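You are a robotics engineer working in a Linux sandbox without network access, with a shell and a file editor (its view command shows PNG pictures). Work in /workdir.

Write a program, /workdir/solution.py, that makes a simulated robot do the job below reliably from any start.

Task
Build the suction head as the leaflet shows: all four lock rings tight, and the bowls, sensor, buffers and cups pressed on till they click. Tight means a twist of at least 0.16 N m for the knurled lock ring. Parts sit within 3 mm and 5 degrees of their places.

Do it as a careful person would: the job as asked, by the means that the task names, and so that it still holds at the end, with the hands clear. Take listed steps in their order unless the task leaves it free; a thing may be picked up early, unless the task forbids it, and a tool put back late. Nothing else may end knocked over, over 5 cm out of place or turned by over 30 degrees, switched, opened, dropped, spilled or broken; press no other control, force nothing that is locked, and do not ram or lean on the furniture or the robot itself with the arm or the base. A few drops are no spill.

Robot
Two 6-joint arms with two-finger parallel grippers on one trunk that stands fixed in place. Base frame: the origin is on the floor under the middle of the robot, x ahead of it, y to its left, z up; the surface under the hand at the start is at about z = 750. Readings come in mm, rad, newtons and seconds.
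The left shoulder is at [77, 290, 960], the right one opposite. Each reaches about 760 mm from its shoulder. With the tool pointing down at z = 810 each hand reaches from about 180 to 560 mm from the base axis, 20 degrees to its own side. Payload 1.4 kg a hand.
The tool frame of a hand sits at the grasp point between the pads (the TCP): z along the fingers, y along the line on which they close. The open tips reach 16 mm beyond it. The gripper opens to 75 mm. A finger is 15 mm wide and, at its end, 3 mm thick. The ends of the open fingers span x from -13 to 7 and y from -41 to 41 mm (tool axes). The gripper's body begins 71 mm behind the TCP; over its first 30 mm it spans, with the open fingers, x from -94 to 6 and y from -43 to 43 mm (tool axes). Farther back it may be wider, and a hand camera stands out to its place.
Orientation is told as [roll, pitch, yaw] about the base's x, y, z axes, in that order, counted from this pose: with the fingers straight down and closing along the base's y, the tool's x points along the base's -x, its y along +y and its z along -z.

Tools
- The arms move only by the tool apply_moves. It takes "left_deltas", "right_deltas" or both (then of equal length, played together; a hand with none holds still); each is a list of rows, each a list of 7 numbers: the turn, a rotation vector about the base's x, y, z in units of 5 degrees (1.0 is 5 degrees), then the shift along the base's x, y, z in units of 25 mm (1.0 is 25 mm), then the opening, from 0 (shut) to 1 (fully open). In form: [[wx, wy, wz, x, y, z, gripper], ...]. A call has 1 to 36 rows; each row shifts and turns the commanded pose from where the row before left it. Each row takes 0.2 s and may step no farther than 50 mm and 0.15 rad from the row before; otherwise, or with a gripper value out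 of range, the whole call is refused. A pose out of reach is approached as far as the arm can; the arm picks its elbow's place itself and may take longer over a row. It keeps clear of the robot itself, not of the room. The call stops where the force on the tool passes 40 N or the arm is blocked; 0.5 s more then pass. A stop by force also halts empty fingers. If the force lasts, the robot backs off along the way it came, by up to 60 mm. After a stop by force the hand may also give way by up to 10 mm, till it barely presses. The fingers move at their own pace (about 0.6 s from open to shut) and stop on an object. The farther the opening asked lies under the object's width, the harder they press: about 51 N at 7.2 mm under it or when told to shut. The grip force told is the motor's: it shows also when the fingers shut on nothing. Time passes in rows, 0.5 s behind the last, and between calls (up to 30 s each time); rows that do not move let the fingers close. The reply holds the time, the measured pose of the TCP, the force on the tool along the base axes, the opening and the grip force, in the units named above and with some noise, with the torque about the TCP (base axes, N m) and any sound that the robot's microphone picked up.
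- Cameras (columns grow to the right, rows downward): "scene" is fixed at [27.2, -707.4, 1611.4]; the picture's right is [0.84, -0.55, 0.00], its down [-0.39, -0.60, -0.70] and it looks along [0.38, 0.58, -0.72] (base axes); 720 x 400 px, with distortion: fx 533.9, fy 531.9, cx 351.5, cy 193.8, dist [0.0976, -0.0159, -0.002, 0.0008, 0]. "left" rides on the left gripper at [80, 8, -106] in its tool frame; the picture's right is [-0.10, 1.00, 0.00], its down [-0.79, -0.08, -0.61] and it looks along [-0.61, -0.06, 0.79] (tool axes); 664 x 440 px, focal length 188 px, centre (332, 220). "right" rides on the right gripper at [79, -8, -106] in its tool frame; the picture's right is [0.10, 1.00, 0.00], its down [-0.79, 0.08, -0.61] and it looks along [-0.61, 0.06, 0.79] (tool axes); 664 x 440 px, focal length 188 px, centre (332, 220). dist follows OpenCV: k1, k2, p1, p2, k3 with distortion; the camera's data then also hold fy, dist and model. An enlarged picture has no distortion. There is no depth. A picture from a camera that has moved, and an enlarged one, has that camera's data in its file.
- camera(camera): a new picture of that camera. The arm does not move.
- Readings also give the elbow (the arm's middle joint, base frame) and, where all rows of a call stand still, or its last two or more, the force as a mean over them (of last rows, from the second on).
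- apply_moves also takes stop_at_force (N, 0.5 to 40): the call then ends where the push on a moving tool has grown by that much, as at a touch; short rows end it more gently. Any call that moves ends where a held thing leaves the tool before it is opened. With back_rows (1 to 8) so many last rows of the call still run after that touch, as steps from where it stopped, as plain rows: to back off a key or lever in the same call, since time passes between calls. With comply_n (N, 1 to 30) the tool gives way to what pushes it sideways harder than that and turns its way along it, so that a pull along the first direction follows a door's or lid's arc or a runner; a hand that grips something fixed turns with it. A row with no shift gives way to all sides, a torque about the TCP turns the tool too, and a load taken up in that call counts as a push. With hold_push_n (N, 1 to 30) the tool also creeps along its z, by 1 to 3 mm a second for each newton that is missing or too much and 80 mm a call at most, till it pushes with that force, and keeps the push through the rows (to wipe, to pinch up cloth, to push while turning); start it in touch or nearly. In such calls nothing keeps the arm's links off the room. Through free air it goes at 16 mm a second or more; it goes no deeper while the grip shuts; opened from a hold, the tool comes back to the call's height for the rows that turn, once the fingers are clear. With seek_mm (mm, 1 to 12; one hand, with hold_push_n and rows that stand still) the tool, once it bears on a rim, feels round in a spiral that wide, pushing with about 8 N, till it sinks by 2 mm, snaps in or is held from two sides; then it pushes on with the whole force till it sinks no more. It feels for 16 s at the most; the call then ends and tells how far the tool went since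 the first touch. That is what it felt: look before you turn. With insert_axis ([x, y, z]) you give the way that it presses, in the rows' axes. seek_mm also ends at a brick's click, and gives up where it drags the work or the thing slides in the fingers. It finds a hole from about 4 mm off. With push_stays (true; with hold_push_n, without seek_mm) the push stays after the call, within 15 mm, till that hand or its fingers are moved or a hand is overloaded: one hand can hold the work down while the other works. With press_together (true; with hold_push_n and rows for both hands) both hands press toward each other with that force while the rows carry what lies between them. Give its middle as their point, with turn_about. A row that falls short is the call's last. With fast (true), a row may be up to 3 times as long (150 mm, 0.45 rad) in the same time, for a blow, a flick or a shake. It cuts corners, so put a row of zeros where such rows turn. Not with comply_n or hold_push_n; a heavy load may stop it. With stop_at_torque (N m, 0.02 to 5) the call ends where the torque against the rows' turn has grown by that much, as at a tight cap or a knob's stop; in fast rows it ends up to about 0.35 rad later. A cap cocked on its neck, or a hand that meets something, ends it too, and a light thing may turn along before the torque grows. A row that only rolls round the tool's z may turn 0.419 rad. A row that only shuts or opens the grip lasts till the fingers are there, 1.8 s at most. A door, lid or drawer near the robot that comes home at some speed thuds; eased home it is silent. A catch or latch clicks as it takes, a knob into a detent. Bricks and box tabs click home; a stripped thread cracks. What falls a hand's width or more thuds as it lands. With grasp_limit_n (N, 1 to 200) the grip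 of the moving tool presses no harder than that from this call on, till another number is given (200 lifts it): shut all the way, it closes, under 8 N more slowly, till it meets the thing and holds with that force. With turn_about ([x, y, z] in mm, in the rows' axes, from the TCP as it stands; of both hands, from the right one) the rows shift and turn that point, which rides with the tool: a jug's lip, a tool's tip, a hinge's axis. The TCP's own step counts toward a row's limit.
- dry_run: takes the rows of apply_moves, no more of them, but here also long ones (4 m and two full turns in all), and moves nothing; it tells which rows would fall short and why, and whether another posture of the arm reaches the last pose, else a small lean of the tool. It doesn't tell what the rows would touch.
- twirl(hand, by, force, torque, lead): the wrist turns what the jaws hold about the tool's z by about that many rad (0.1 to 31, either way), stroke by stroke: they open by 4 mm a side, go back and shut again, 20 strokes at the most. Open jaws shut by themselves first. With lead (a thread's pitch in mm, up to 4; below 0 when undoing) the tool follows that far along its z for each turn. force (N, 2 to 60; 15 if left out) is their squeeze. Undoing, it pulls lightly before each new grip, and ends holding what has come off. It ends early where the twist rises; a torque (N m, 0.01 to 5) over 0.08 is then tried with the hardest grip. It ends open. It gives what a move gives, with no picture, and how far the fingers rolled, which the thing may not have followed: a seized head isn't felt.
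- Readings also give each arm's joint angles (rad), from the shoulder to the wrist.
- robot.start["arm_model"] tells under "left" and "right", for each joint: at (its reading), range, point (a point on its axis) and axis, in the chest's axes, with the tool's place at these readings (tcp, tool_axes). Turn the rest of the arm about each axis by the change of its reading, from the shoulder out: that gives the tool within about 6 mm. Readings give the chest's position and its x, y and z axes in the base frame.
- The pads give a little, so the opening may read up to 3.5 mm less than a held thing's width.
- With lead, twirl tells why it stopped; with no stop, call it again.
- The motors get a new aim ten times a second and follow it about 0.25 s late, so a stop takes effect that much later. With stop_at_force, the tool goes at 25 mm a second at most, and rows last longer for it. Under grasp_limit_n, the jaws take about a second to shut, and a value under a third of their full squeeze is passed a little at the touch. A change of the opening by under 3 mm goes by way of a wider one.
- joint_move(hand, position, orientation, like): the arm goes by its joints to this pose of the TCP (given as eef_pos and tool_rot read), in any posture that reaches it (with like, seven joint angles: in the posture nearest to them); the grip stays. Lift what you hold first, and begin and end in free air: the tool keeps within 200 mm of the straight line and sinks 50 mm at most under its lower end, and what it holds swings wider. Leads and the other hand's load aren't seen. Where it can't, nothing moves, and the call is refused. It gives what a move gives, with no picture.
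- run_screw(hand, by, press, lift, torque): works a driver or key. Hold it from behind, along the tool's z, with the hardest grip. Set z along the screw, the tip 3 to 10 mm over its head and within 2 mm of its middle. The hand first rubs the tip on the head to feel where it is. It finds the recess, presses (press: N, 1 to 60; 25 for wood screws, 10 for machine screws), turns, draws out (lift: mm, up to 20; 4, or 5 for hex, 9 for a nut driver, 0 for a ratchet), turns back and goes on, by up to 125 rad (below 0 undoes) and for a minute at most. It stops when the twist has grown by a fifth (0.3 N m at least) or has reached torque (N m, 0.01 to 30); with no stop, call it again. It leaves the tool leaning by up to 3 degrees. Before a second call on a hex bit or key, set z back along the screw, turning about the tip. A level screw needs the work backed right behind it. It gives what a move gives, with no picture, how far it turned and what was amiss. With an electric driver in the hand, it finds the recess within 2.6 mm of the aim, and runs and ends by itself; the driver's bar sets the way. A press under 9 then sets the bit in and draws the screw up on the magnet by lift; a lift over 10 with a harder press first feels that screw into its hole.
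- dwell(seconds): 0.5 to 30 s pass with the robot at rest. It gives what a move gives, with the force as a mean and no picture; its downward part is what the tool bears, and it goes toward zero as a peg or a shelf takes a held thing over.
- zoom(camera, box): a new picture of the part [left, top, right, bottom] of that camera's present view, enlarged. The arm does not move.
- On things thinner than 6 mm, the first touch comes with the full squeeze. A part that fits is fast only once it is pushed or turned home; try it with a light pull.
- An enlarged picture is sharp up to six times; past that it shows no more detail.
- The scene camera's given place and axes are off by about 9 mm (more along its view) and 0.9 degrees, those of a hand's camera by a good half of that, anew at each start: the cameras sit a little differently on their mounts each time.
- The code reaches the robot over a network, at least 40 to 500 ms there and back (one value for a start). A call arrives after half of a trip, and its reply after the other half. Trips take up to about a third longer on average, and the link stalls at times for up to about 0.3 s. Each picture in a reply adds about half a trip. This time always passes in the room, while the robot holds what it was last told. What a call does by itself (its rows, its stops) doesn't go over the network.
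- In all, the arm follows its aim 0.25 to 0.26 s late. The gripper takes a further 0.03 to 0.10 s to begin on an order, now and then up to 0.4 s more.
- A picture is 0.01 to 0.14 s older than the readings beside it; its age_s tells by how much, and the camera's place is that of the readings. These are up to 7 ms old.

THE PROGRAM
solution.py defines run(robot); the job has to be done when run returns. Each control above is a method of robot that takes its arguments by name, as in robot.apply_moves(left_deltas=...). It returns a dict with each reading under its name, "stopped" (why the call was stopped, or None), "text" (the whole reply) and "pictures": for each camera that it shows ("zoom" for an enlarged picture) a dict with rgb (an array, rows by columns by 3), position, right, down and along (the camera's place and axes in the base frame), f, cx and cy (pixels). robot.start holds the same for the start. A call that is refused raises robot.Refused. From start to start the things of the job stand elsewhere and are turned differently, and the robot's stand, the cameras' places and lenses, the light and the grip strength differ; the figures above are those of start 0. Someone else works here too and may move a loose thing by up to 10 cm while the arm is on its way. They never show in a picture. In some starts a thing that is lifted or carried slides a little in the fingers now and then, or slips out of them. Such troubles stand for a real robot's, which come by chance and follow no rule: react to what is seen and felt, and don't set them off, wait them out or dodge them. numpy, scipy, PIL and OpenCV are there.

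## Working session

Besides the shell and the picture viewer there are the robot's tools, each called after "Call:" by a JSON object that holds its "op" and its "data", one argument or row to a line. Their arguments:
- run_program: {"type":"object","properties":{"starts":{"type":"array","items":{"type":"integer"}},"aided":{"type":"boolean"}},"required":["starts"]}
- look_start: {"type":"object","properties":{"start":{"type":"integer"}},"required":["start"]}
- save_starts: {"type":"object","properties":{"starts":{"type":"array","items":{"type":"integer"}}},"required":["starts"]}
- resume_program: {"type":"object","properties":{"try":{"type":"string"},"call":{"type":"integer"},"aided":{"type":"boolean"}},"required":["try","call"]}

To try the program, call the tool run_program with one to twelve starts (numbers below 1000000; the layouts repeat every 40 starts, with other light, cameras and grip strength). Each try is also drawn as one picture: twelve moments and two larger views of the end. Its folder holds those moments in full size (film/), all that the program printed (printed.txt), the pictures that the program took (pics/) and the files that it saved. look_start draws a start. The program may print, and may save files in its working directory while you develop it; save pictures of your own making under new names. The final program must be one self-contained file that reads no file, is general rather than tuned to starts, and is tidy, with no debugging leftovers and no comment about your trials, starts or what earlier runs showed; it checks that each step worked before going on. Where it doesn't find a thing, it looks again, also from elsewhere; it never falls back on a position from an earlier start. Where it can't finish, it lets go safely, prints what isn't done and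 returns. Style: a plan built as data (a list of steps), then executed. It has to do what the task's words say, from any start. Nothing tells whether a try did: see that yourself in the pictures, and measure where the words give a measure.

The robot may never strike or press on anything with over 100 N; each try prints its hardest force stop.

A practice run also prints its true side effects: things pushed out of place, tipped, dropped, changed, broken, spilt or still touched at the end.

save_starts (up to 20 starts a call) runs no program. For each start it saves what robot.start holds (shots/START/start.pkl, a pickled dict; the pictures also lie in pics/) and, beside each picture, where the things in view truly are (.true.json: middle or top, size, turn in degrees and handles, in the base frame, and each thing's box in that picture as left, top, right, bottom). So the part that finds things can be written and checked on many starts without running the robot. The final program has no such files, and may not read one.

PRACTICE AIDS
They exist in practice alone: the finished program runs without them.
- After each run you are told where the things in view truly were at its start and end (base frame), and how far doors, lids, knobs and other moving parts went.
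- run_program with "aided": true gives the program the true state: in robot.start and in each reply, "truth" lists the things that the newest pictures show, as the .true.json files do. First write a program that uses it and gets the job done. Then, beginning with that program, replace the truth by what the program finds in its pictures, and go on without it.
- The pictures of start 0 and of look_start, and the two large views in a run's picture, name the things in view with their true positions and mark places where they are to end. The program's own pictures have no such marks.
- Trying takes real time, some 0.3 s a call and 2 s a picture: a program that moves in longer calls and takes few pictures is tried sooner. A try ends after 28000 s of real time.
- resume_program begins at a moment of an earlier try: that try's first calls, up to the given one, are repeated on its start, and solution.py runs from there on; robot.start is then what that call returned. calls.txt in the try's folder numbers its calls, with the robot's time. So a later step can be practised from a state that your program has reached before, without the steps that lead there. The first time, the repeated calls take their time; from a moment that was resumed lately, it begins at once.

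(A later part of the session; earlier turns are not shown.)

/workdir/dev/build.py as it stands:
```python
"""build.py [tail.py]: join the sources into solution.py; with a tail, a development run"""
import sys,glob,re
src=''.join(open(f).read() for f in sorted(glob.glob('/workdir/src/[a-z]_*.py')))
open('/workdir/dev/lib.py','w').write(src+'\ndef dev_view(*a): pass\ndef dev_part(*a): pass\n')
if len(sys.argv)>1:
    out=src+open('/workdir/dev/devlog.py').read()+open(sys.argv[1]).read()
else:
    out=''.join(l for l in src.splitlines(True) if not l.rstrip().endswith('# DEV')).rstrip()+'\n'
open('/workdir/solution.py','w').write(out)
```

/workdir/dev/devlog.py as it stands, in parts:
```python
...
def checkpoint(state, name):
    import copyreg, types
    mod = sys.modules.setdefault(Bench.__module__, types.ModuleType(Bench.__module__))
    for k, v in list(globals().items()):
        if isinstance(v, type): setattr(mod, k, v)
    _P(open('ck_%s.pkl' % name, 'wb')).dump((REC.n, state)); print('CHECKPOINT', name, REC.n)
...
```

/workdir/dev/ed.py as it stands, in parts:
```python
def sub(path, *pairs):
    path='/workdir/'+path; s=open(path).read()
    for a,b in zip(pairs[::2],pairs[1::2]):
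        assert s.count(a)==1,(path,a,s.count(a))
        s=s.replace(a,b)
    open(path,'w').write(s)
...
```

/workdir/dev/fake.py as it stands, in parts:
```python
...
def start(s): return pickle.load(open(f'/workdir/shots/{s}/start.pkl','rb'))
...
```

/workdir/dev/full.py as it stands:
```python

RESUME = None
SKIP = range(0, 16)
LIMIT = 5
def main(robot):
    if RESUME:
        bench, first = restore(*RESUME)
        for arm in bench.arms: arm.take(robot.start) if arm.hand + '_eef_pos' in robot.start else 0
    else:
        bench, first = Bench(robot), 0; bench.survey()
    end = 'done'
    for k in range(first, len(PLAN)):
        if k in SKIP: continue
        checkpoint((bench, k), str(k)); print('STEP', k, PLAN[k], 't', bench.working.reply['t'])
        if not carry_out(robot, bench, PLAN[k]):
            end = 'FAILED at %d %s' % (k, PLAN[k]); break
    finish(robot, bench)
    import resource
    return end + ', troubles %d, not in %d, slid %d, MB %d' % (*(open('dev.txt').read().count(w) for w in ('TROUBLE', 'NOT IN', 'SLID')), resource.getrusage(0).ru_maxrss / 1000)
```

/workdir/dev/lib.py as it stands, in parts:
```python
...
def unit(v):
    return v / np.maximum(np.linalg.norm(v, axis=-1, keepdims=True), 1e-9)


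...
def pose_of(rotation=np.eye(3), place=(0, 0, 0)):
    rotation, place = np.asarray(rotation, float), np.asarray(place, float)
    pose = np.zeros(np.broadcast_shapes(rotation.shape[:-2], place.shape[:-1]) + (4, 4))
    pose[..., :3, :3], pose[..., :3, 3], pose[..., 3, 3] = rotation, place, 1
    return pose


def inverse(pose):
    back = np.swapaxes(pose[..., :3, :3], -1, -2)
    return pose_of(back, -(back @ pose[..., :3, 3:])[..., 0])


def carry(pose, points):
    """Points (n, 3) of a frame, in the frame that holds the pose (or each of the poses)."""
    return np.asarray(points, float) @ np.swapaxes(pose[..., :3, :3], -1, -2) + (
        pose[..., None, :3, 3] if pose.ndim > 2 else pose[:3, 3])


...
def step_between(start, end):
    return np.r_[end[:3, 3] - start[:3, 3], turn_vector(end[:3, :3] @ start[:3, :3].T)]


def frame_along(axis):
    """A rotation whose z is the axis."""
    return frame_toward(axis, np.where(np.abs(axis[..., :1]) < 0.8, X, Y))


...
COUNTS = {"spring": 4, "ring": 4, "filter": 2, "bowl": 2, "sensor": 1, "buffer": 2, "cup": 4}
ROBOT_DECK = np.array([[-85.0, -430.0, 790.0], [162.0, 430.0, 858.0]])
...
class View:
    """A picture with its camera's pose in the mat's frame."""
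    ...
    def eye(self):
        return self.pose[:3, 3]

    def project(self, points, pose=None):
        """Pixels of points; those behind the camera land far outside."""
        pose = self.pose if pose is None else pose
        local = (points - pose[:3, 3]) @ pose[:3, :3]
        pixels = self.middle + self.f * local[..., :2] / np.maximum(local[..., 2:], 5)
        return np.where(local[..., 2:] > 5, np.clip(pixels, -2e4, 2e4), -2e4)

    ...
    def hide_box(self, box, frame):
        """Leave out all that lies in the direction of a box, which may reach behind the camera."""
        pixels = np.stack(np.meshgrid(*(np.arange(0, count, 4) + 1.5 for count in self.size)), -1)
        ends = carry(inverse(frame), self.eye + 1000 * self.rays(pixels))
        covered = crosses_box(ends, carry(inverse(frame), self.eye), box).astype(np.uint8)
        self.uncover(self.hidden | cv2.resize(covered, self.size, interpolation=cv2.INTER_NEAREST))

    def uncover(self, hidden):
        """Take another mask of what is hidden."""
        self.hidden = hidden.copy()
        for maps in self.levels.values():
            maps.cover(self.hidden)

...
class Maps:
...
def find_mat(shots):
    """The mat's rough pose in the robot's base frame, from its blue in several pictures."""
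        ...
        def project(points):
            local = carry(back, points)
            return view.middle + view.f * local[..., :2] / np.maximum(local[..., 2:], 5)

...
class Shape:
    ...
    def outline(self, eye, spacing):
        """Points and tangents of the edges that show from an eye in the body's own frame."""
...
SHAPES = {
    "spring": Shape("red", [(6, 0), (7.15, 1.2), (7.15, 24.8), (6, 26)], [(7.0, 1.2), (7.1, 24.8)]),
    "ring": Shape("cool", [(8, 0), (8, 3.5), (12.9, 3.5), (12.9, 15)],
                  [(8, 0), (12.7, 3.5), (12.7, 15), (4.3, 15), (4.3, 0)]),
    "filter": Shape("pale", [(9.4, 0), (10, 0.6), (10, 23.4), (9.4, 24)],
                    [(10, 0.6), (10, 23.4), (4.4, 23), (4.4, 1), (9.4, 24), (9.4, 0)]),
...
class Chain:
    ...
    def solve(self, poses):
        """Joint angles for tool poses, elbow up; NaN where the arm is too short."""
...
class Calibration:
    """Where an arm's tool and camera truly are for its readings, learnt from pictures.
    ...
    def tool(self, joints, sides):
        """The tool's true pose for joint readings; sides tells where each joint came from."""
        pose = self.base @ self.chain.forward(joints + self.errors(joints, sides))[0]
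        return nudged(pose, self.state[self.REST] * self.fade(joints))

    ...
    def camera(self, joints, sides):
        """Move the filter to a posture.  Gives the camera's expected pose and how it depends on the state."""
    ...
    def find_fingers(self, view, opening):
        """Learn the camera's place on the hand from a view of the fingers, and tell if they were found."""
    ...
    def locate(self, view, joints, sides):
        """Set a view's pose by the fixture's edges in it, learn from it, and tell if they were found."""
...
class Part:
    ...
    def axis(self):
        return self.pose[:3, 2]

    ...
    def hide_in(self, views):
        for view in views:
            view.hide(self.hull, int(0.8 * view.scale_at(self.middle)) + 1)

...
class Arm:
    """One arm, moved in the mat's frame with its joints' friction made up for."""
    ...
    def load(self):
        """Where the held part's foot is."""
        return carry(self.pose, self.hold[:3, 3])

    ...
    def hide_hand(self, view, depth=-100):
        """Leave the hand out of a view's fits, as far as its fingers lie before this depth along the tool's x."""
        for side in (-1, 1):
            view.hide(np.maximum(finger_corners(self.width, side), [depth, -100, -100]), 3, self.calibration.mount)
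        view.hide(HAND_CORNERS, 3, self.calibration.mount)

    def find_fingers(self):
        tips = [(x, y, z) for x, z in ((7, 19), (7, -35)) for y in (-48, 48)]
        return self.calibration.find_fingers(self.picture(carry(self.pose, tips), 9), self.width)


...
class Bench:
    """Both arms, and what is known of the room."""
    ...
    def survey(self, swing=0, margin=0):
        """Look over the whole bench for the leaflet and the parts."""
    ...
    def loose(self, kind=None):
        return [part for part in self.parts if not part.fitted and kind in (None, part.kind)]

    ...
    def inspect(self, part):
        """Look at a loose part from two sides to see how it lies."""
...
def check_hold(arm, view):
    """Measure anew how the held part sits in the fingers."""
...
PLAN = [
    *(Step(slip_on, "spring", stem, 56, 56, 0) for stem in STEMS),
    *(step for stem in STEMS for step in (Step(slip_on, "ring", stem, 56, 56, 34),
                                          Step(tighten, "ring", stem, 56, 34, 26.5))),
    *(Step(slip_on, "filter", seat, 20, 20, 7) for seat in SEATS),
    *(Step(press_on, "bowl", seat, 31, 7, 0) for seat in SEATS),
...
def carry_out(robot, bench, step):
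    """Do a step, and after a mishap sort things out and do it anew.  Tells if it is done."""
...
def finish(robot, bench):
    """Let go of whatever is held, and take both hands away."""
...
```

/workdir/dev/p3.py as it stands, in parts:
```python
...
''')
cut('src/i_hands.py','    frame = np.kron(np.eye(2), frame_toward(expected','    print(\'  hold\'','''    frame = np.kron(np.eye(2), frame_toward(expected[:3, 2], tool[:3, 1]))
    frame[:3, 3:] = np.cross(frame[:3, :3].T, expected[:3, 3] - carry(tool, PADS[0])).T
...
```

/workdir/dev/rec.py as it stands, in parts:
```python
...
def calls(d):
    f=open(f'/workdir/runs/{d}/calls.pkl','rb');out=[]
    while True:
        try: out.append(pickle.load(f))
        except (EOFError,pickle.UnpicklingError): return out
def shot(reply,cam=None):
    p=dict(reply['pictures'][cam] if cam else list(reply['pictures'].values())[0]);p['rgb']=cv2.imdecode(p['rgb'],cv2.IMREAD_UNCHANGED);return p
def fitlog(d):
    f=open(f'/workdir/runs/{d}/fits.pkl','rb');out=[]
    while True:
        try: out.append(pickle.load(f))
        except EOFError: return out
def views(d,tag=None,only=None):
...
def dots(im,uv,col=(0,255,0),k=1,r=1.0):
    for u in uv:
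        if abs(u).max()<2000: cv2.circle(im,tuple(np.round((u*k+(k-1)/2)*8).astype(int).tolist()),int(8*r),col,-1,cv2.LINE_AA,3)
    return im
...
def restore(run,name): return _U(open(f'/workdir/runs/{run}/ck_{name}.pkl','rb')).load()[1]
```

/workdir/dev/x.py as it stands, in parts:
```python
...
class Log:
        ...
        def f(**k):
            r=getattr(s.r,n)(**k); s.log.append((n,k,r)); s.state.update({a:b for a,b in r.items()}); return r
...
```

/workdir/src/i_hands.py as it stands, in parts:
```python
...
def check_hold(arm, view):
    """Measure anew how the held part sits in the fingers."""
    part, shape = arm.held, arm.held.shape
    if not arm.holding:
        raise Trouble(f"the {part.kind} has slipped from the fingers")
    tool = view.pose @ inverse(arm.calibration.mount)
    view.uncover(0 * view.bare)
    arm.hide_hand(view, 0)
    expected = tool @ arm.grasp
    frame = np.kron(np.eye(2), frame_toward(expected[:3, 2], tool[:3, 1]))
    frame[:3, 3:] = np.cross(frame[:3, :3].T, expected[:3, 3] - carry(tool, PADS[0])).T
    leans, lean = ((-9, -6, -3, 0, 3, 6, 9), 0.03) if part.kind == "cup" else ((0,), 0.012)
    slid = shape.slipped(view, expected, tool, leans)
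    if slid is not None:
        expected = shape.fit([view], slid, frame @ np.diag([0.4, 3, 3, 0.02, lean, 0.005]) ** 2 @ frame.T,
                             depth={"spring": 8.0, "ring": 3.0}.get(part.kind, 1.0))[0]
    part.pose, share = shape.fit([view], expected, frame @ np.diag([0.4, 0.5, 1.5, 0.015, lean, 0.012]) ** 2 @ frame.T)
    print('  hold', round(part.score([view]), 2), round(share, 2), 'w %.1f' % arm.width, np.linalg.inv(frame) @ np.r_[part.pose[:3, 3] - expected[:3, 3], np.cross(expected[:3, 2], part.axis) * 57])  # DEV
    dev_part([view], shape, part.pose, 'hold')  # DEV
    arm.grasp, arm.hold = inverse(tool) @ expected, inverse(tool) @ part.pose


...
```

```bash
cd /workdir/dev && cat > hl.py <<'E'
"""hl.py runs kind [picture ns]: replay check_hold"""
from rec import *
import sys,lib,types,io,contextlib
I=[]
for d in sys.argv[1].split(','):
    F=[f for f in fitlog(d) if f[0] in('hold','confirm') and f[1]==sys.argv[2]]
    V={v.n:v for v in views(d,only={f[2][0] for f in F})};arm=None
    for tag,kind,ns,pose in F:
        v=V[ns[0]];tool=v.pose@inverse(v.mount)
        if tag=='confirm':
            h=inverse(v.tool)@pose;g=pose_of(frame_along(unit(h[:3,2]*[1,0,1])),h[:3,3]*[1,0,1]);first=True;continue
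        if first: print(d,'grasp',g[:3,3],g[:3,2]);first=False
        arm=types.SimpleNamespace(held=Part(kind,pose),holding=True,calibration=types.SimpleNamespace(mount=v.mount),grasp=g,width=v.width)
        arm.hide_hand=lambda view,depth: Arm.hide_hand(arm,view,depth)
        o=io.StringIO()
        with contextlib.redirect_stdout(o): check_hold(arm,v)
        g=arm.grasp;old=inverse(tool)@pose
        print(' ',v.n,' '.join(o.getvalue().split())[:60],'| foot',arm.hold[:3,3],'was',old[:3,3],'lean %.1f'%(arm.hold[1,2]*57))
        if len(sys.argv)>3 and str(v.n) in sys.argv[3].split(','):
            im=(np.clip(255*(v.rgb/255.)**.5,0,255)).astype(np.uint8)[...,::-1].copy();p=arm.held.pose
            I.append(dots(im,v.project(carry(p,SHAPES[kind].outline(carry(inverse(p),v.eye),1.5)[0]))))
if I:
    while len(I)%2: I.append(I[0]*0)
    cv2.imwrite('/workdir/tmp/a.png',np.vstack([np.hstack(I[i:i+2]) for i in range(0,len(I),2)]))
E
python hl.py 021_start11,021_start14,020_start1 cup 62,68 | cut -c1-170 | awk 'NR<7||NR>14'
```

```text
021_start11 grasp [28.01  0.   25.5 ] [-0.87 -0.   -0.49]
  62 slipped 0.62 [0. 3.] -0.5 SLID hold 0.65 0.74 w 38.0 [ 0.19  | foot [27.89  2.35 24.54] was [27.81  0.13 25.41] lean -4.0
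  65 slipped 0.68 [0. 0.] 0.0 hold 0.67 0.69 w 38.0 [ 2.4 32.95 1 | foot [27.47  2.28 24.91] was [27.67  0.04 25.34] lean -4.0
  68 slipped 0.72 [0. 0.] 0.0 hold 0.72 0.71 w 38.0 [ 0.16 14.19  | foot [27.68  2.35 24.65] was [27.73  0.08 25.39] lean -4.0
  71 slipped 0.68 [0. 0.] 0.0 hold 0.68 0.7 w 38.0 [ 0.81 19.92 0 | foot [27.62  2.33 24.73] was [27.77  0.02 25.38] lean -4.0
  75 slipped 0.69 [0. 0.] 0.0 hold 0.72 0.72 w 38.0 [ 0.06 17.6 0 | foot [27.65  2.32 24.7 ] was [27.7  -0.08 25.36] lean -4.0
  109 slipped 0.71 [0. 0.] 0.0 hold 0.73 0.81 w 38.0 [-0.48 9.84 0 | foot [27.78  2.26 24.6 ] was [27.78  0.04 25.39] lean -4.0
  111 slipped 0.73 [0. 0.] 0.0 hold 0.7 0.77 w 38.0 [-1.73 6.08 0. | foot [27.84  2.3  24.56] was [27.83  0.08 25.42] lean -4.1
021_start11 grasp [24.11  0.   31.9 ] [-0.77 -0.   -0.64]
  136 slipped 0.66 [0. 0.] -0.5 hold 0.68 0.63 w 38.4 [-54.33 -8.5 | foot [23.75  1.17 31.43] was [23.84  0.31 31.69] lean -1.7
  139 slipped 0.75 [0. 3.] -0.5 SLID hold 0.71 0.75 w 38.4 [ -0.81 | foot [23.76  1.84 31.48] was [23.78  0.27 31.66] lean -3.3
  142 slipped 0.78 [0. 0.] 0.0 hold 0.76 0.72 w 38.4 [ -3.66 -15.0 | foot [23.87  1.86 31.46] was [23.81  0.33 31.67] lean -3.4
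021_start14 grasp [30.23  0.   27.91] [-0.87 -0.   -0.49]
  174 slipped 0.63 [0. 0.] 0.0 hold 0.64 0.79 w 37.6 [-10.59 1.56  | foot [30.26  0.27 27.96] was [30.24  0.18 27.93] lean -0.3
  177 slipped 0.65 [0. 0.] 0.0 hold 0.65 0.67 w 37.6 [-12.4 2.22 - | foot [30.23  0.26 27.95] was [30.24  0.15 27.93] lean -0.4
  180 slipped 0.63 [0. 0.] 0.0 hold 0.64 0.68 w 37.6 [-13.72 0.86  | foot [30.28  0.26 27.95] was [30.29  0.14 27.96] lean -0.4
020_start1 grasp [16.72 -0.   38.4 ] [-0.5   0.   -0.87]
  160 slipped 0.78 [0. 0.] 0.0 hold 0.8 0.81 w 37.9 [54.99 46.82 0 | foot [15.93 -0.89 38.72] was [16.34 -0.46 37.93] lean 1.7
  163 slipped 0.76 [0. 0.] 0.0 hold 0.74 0.78 w 37.9 [57.6 41.99 0 | foot [16.01 -0.9  38.67] was [16.37 -0.44 37.97] lean 1.8
  166 slipped 0.79 [0. 0.] 0.0 hold 0.77 0.78 w 37.9 [53.06 42.13  | foot [16.   -0.84 38.67] was [16.37 -0.42 37.97] lean 1.6
020_start1 grasp [ 9.54 -0.   42.11] [-0.34  0.   -0.94]
  189 slipped 0.78 [0. 0.] -0.5 hold 0.77 0.94 w 38.2 [ 3.18 41.93 | foot [ 8.74  0.1  42.1 ] was [ 9.17  0.1  41.33] lean 0.1
  192 slipped 0.77 [0. 0.] -0.5 hold 0.77 0.91 w 38.2 [ 2.32 43.75 | foot [ 8.7   0.11 42.1 ] was [ 9.16  0.11 41.31] lean 0.1
  196 slipped 0.70 [0. 0.] -0.5 hold 0.72 0.93 w 38.2 [ 1.71 42.64 | foot [ 8.73  0.12 42.11] was [ 9.17  0.11 41.33] lean 0.0
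  199 slipped 0.73 [0. 0.] -0.5 hold 0.74 0.93 w 38.2 [ 2.14 43.76 | foot [ 8.7   0.12 42.1 ] was [ 9.16  0.11 41.3 ] lean 0.1
020_start1 grasp [11.54 -0.   40.5 ] [-0.34  0.   -0.94]
  222 slipped 0.83 [0. 0.] 0.5 hold 0.84 0.96 w 38.1 [33.28 47.47  | foot [10.92 -0.42 41.1 ] was [11.39 -0.18 40.26] lean 1.0
  225 slipped 0.80 [0. 0.] 0.0 hold 0.78 0.81 w 38.1 [37.27 3.8 0. | foot [11.41 -0.48 40.38] was [11.44 -0.18 40.35] lean 1.2
  228 slipped 0.81 [0. 0.] 0.5 hold 0.8 0.83 w 38.1 [37.03 2.91 0. | foot [11.43 -0.49 40.39] was [11.45 -0.19 40.37] lean 1.2
020_start1 grasp [ 5.95  0.   42.05] [-0.16  0.   -0.99]
  256 slipped 0.80 [0. 0.] -0.5 hold 0.8 0.95 w 38.2 [-18.43 38.42 | foot [ 5.02  0.4  41.4 ] was [ 5.49  0.23 40.63] lean -0.6
  259 slipped 0.71 [0. 0.] -1.0 hold 0.76 0.89 w 38.7 [-18.19 40.6 | foot [ 4.98  0.42 41.4 ] was [ 5.48  0.24 40.59] lean -0.6
  264 slipped 0.75 [0. 0.] -0.5 hold 0.76 0.92 w 38.7 [-19.97 39.5 | foot [ 4.99  0.44 41.39] was [ 5.48  0.25 40.59] lean -0.6
```

View /workdir/tmp/a.png

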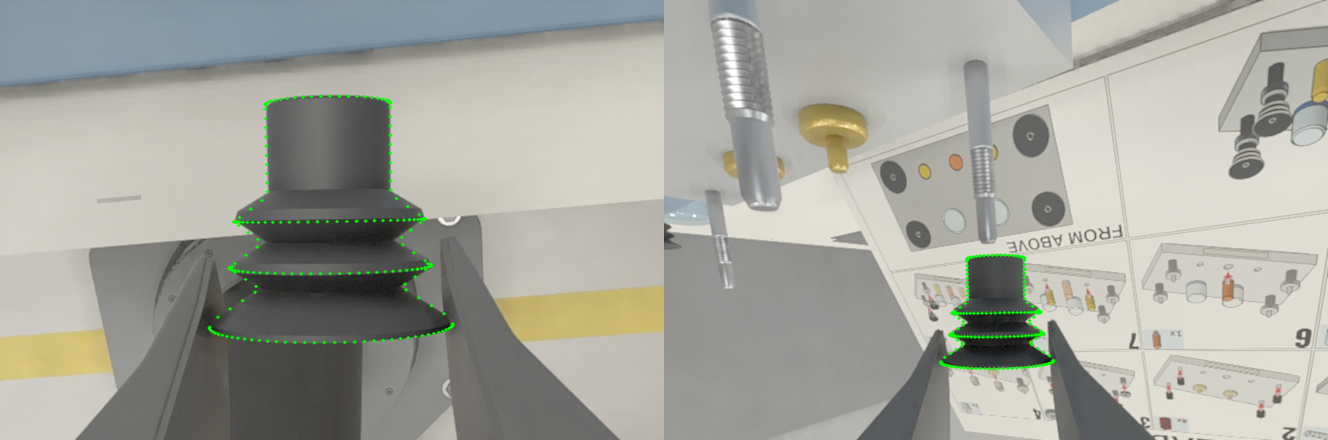

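```bash
cd /workdir/dev && python - <<'E'
from ed import *
sub('src/i_hands.py',"np.linalg.inv(frame) @ np.r_[part.pose[:3, 3] - expected[:3, 3], np.cross(expected[:3, 2], part.axis) * 57])","np.linalg.inv(frame) @ np.r_[part.pose[:3, 3] - expected[:3, 3], np.cross(expected[:3, 2], part.axis)] * [1, 1, 1, 57, 57, 57])")
E
python build.py full.py; cat > rl.py <<'E'
"""rl.py run ck first last: replay locate from a checkpoint"""
from rec import *
import sys
d=sys.argv[1];b=restore(d,sys.argv[2])[0];F={f[2][0]:f for f in fitlog(d) if f[0]=='hold'}
for v in views(d,only=set(range(int(sys.argv[3]),int(sys.argv[4])))):
    arm=b.arms[v.hand=='right'];old=v.pose;was=v.located
    v.pose=arm.calibration.tool(v.reading,v.sides)@arm.calibration.mount
    v.uncover(0*v.hidden);arm.width=v.width
    v.pose=np.eye(4)@v.pose
    arm.hide_hand(v);v.hide_box(ROBOT_DECK+[[-5],[5]],arm.calibration.stand)
    for p in b.parts: p.hide_in([v])
    if v.n in F: Part(F[v.n][1],F[v.n][3]).hide_in([v])
    v.share=v.chi=0
    ok=arm.calibration.locate(v,v.reading,v.sides)
    if ok or was or v.share>.3: print(v.n,v.hand,v.tag,was,ok,'%.2f %.0f'%(v.share,v.chi),step_between(old,v.pose)*[1,1,1,57,57,57],arm.calibration.state[8:10]*57)
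E
python rl.py 021_start18 0 42 200
```

```text
42 right zoom True True 1.00 0 [ 0.02 -0.01  0.01  0.    0.    0.  ] [0.33 0.88]
45 left wide True True 0.88 5 [0. 0. 0. 0. 0. 0.] [-1.76 -4.77]
48 left wide True True 0.78 7 [0. 0. 0. 0. 0. 0.] [-1.68 -4.5 ]
    LOOSE 0.82 0.84 [-3.15  1.49 -0.21 -0.11 -0.17  0.17]
51 left wide True True 0.84 2 [-2.49  0.8   0.04 -0.01 -0.1   0.16] [-1.59 -4.56]
62 left wide True True 0.83 1 [-0.1  -0.11  0.01  0.02 -0.02  0.02] [-1.56 -4.67]
    LOOSE 0.93 0.92 [-3.04  3.8  -1.85 -0.27  0.12  0.04]
65 left wide True True 0.92 4 [-2.02  2.15 -1.64 -0.34 -0.14 -0.04] [-1.47 -4.76]
68 left wide True True 0.72 4 [-0.56  0.62 -0.48 -0.09 -0.02  0.01] [-1.5 -4.7]
    LOOSE 0.97 0.95 [-1.75  2.31  0.16 -0.16 -0.25 -0.2 ]
79 left wide True True 0.95 1 [-1.11  1.74 -0.07 -0.13 -0.18 -0.19] [-1.47 -4.73]
    LOOSE 0.94 0.94 [-2.96  3.39 -1.47 -0.23  0.    0.1 ]
82 left wide True True 0.94 3 [-1.45  1.51 -1.61 -0.24 -0.2  -0.03] [-1.39 -4.8 ]
85 left wide True True 0.74 3 [-0.17  0.28 -0.59 -0.06 -0.05 -0.01] [-1.4  -4.77]
97 left wide True True 0.86 1 [ 0.43 -0.43  0.18  0.04  0.08  0.04] [-1.39 -4.84]
    LOOSE 0.84 0.9 [-3.11  3.52 -1.58 -0.2   0.    0.17]
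100 left wide True True 0.90 3 [-1.25  1.06 -1.54 -0.22 -0.19 -0.  ] [-1.32 -4.91]
103 left wide True True 0.85 1 [ 0.05  0.09 -0.37 -0.04 -0.01 -0.  ] [-1.26 -4.96]
114 left wide True True 0.92 5 [ 0.33 -0.28 -0.17  0.01  0.01  0.02] [-0.94 -5.16]
125 left wide True True 0.80 4 [ 0.12 -0.27  0.    0.02  0.    0.01] [-0.76 -5.3 ]
128 left wide True True 0.95 2 [ 0.03 -0.04 -0.04  0.01 -0.04 -0.02] [-0.88 -5.26]
131 left wide True True 0.84 4 [ 0.28 -0.3  -0.13  0.   -0.03 -0.04] [-0.82 -5.31]
137 left zoom True True 0.95 3 [ 0.19 -0.67  0.28  0.03 -0.   -0.02] [-0.69 -5.46]
141 left zoom True True 0.96 2 [ 0.05 -0.65  0.32  0.04 -0.03 -0.02] [-0.69 -5.45]
    LOOSE 0.88 0.89 [-4.58  3.13  2.24 -0.32 -0.46 -0.1 ]
143 left wide True True 0.89 5 [-2.58  2.43  1.81 -0.18 -0.52  0.15] [-0.76 -5.44]
    LOOSE 0.95 1.0 [-3.81  1.47 -3.05  0.18  0.17 -0.02]
144 left zoom False True 1.00 5 [-6.52  3.94 -1.26  0.   -0.34  0.11] [-0.76 -5.44]
    LOOSE 1.0 0.98 [-1.74  0.77  2.54  0.01 -0.36 -0.11]
146 left zoom False True 0.98 2 [-7.68  4.4   1.42  0.01 -0.69 -0.01] [-0.75 -5.44]
    LOOSE 0.92 0.98 [ 0.14  0.01  5.19 -0.37 -0.65 -0.02]
149 left zoom True True 0.98 7 [-6.45  3.8   6.86 -0.39 -1.43 -0.  ] [-0.79 -5.46]
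    LOOSE 0.95 1.0 [-2.71  0.89 -4.52  0.39  0.41  0.05]
153 left zoom False True 1.00 7 [-8.98  4.64  1.38  0.11 -0.85  0.06] [-0.82 -5.47]
156 left zoom False True 0.95 1 [-8.68  4.22  2.47  0.02 -0.9   0.03] [-0.82 -5.47]
    LOOSE 0.99 0.97 [-2.87  1.52  1.41 -0.16 -0.34  0.05]
161 left zoom False True 0.97 2 [-11.23   5.7    2.97  -0.08  -1.12   0.1 ] [-0.82 -5.46]
    LOOSE 0.93 0.97 [ 3.   -0.44 -1.88 -0.16  0.18 -0.07]
165 left zoom False True 0.97 2 [-7.97  5.14  1.02 -0.25 -0.92  0.02] [-0.82 -5.46]
    LOOSE 0.92 0.96 [-2.2   1.14 -2.9   0.15  0.62 -0.12]
168 left zoom False True 0.96 6 [-9.86  5.91 -1.18 -0.12 -0.36 -0.1 ] [-0.81 -5.46]
    LOOSE 0.93 1.0 [ 1.12 -0.52  3.22 -0.11 -0.5   0.14]
172 left zoom False True 1.00 4 [-7.77  5.    1.48 -0.19 -0.77  0.07] [-0.81 -5.45]
175 left zoom False True 0.99 18 [-8.63  5.01  2.17  0.07 -0.63 -0.  ] [-0.79 -5.43]
180 left zoom False True 0.98 23 [-9.01  5.11  1.63  0.11 -0.5  -0.01] [-0.82 -5.42]
183 left zoom False True 1.00 1 [-8.15  4.87  1.92 -0.09 -0.71  0.02] [-0.83 -5.43]
    LOOSE 0.95 1.0 [-3.86  0.65  0.02  0.11 -0.26  0.07]
188 left zoom False True 1.00 2 [-11.55   5.26   1.14   0.14  -0.87   0.1 ] [-0.83 -5.43]
198 left wide True True 0.75 8 [-0.03  0.51  0.53  0.09 -0.11 -0.02] [-0.75 -5.43]
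199 left zoom True True 0.85 1 [-0.05  0.55  0.62  0.07 -0.1  -0.03] [-0.73 -5.44]
```

```bash
cd /workdir/dev && cat > rv.py <<'E'
"""rv.py runs: replay the calibration with and without reviews"""
from rec import *
import sys,types,io,contextlib,copy
def review(c):
    c.spread,c.anchor=c.first.copy(),np.full(6,10.0)
    for joints,sides,pose,info,pull in c.seen:
        expected,slopes=c.camera(joints,sides)
        total=slopes@c.spread@slopes.T+c.WOBBLE
        step=np.linalg.solve(info+np.linalg.inv(total),info@step_between(expected,pose)+pull)
        Calibration.learn(c,slopes,c.WOBBLE,step,info)
for d in sys.argv[1].split(','):
    C=calls(d);start=C[0][2];start['pictures']={k:shot(start,k) for k in start['pictures']}
    mat=find_mat(start['pictures'].values());rob=types.SimpleNamespace(start=start)
    R=pickle.load(open(f'/workdir/runs/{d}/views.pkl','rb'));b=restore(d,'0' if d<'020' or d>'021' else '16')[0]
    for hand,fn in (('left',1),('right',3)):
      V=views(d,only={r['n'] for r in [r for r in R if r['hand']==hand and r['tag']=='wide' or r['hand']==hand and r['n']<45][:30]})
      for mode in (0,1):
        arm=Arm(rob,hand,mat);c=arm.calibration;out=[]
        with contextlib.redirect_stdout(io.StringIO()) as o:
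            c.find_fingers(View(shot(C[fn][2]),np.eye(4)),75);c.first=c.spread.copy();c.seen=[]
            def learn(slopes,noise,step,info,c=c):
                c.last=(step,info,np.linalg.solve(slopes@c.spread@slopes.T+noise,step));Calibration.learn(c,slopes,noise,step,info)
            c.learn=learn
            for v in V:
                v.pose=c.tool(v.reading,v.sides)@c.mount;arm.width=v.width;v.uncover(0*v.hidden);arm.hide_hand(v);v.hide_box(ROBOT_DECK+[[-5],[5]],c.stand)
                if v.n>44: [p.hide_in([v]) for p in b.parts]
                if c.locate(v,v.reading,v.sides):
                    c.seen.append((v.reading,v.sides,v.pose,*c.last[1:]))
                    if v.n>44: out.append((np.linalg.norm(c.last[0][:3]),v.chi,v.share))
                    if mode and len(c.seen) in (3,6,12,24): review(c)
        if out: print(d,hand,mode,len(out),np.mean(out,0),np.max(out,0),'loose',o.getvalue().count('LOOSE'),c.state[7:11]*57,c.state[:3])
E
python rv.py 021_start18,021_start3,018_start7,021_start14,020_start0
```

```text
021_start18 left 0 17 [1.3  3.63 0.9 ] [ 5.97 20.89  0.98] loose 2 [ 0.11 -0.16 -5.95  0.27] [-21.08   8.91   1.91]
021_start18 left 1 17 [1.08 2.87 0.9 ] [ 5.78 13.61  0.98] loose 2 [ 0.17  0.33 -6.35  0.13] [-20.36   9.33   3.77]
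021_start18 right 0 9 [0.95 2.19 0.9 ] [2.48 5.67 0.98] loose 0 [-0.08  0.32  1.05 -0.93] [-8.22 11.27 -0.49]
021_start18 right 1 9 [0.83 1.94 0.9 ] [1.92 4.27 0.98] loose 0 [-0.05  0.34  1.08 -0.91] [-8.2  11.32 -0.61]
021_start3 right 0 3 [1.12 1.73 0.9 ] [2.12 2.98 0.96] loose 0 [ 0.36  0.02  0.74 -0.08] [12.44  7.36  0.17]
021_start3 right 1 3 [1.46 1.73 0.91] [2.29 3.57 1.  ] loose 1 [ 0.38 -0.03  0.8  -0.07] [12.6   7.32  0.01]
018_start7 left 0 14 [0.8  2.58 0.87] [ 2.17 17.52  1.  ] loose 1 [ 0.14  0.02 -0.56 -0.2 ] [15.6  42.38  0.04]
018_start7 left 1 14 [1.   3.24 0.89] [ 2.97 19.    1.02] loose 2 [ 0.26 -0.72 -0.19 -0.26] [15.   41.24 -1.82]
018_start7 right 0 15 [0.74 1.52 0.92] [1.63 3.89 1.  ] loose 1 [ 0.33 -0.1   2.08  2.2 ] [ 1.03 29.04 -5.23]
018_start7 right 1 15 [0.79 1.7  0.92] [1.56 4.05 1.  ] loose 1 [ 0.32 -0.02  1.96  2.19] [ 1.07 29.03 -5.02]
021_start14 left 0 17 [0.81 1.62 0.92] [2.03 4.79 1.  ] loose 0 [ 0.77  0.45 -1.51 -0.99] [11.76 18.58  0.56]
021_start14 left 1 17 [0.84 1.82 0.92] [2.45 6.33 1.  ] loose 0 [ 0.87  0.29 -1.57 -0.98] [11.73 18.61  0.62]
021_start14 right 0 2 [1.68 2.76 0.88] [1.89 3.65 0.91] loose 0 [-0.06  0.15  1.73  1.66] [ 2.7  22.92 -1.21]
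021_start14 right 1 2 [1.9  3.33 0.84] [1.99 5.17 0.84] loose 0 [-0.04  0.04  1.9   1.71] [ 2.56 23.23 -2.48]
020_start0 right 0 16 [0.66 1.63 0.86] [1.23 3.02 0.96] loose 0 [ 0.72  0.61  2.35 -2.46] [22.67  3.87 -1.29]
020_start0 right 1 16 [0.63 1.47 0.86] [1.17 2.97 0.96] loose 0 [ 0.8   0.81  2.44 -2.45] [22.62  3.91 -2.12]
```

```bash
cd /workdir/dev && cat > lie.py <<'E'

LIMIT = 6
def main(robot):
    bench = Bench(robot); bench.survey(); used = []; out = []
    first = list(bench.parts)
    for swing, margin in ((40, 0), (-40, 60), (0, 140), (None, 0)):
        missing = {k: n - len(bench.loose(k)) for k, n in COUNTS.items() if n != len(bench.loose(k))}
        if missing:
            out.append('missing %s' % missing)
            if swing is not None: bench.survey(swing, margin)
    for p in [p for p in bench.parts if not p.plain and p.axis[2] > 0.98 and p.kind in ('ring', 'filter', 'bowl')]:
        try: bench.inspect(p)
        except Trouble as t: out.append(str(t))
    odd = [p for p in bench.parts if p.axis[2] < 0.98 and p.kind not in ('cup', 'spring') or p not in first][:3]
    for k, part in enumerate(odd):
        step = next(s for s in PLAN if s.kind == part.kind and s not in used and s.action is not tighten and not any(u.site == s.site for u in used)); used.append(step)
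        others = [p for p in bench.loose(part.kind) if p is not part]
        for p in others: p.failures += 10
        checkpoint((bench, k), str(k)); print('STEP', k, step, 't', bench.working.reply['t'])
        ok = carry_out(robot, bench, step)
        for p in others: p.failures -= 10
        out.append('%s%s' % (part.kind, '' if ok else ' FAILED'))
    checkpoint((bench, 0), 'end')
    finish(robot, bench)
    import resource
    return ' '.join(out) + ', troubles %d, not in %d, slid %d, MB %d' % (*(open('dev.txt').read().count(w) for w in ('TROUBLE', 'NOT IN', 'SLID')), resource.getrusage(0).ru_maxrss / 1000)
E
python build.py lie.py
```

```text
(no output)
```

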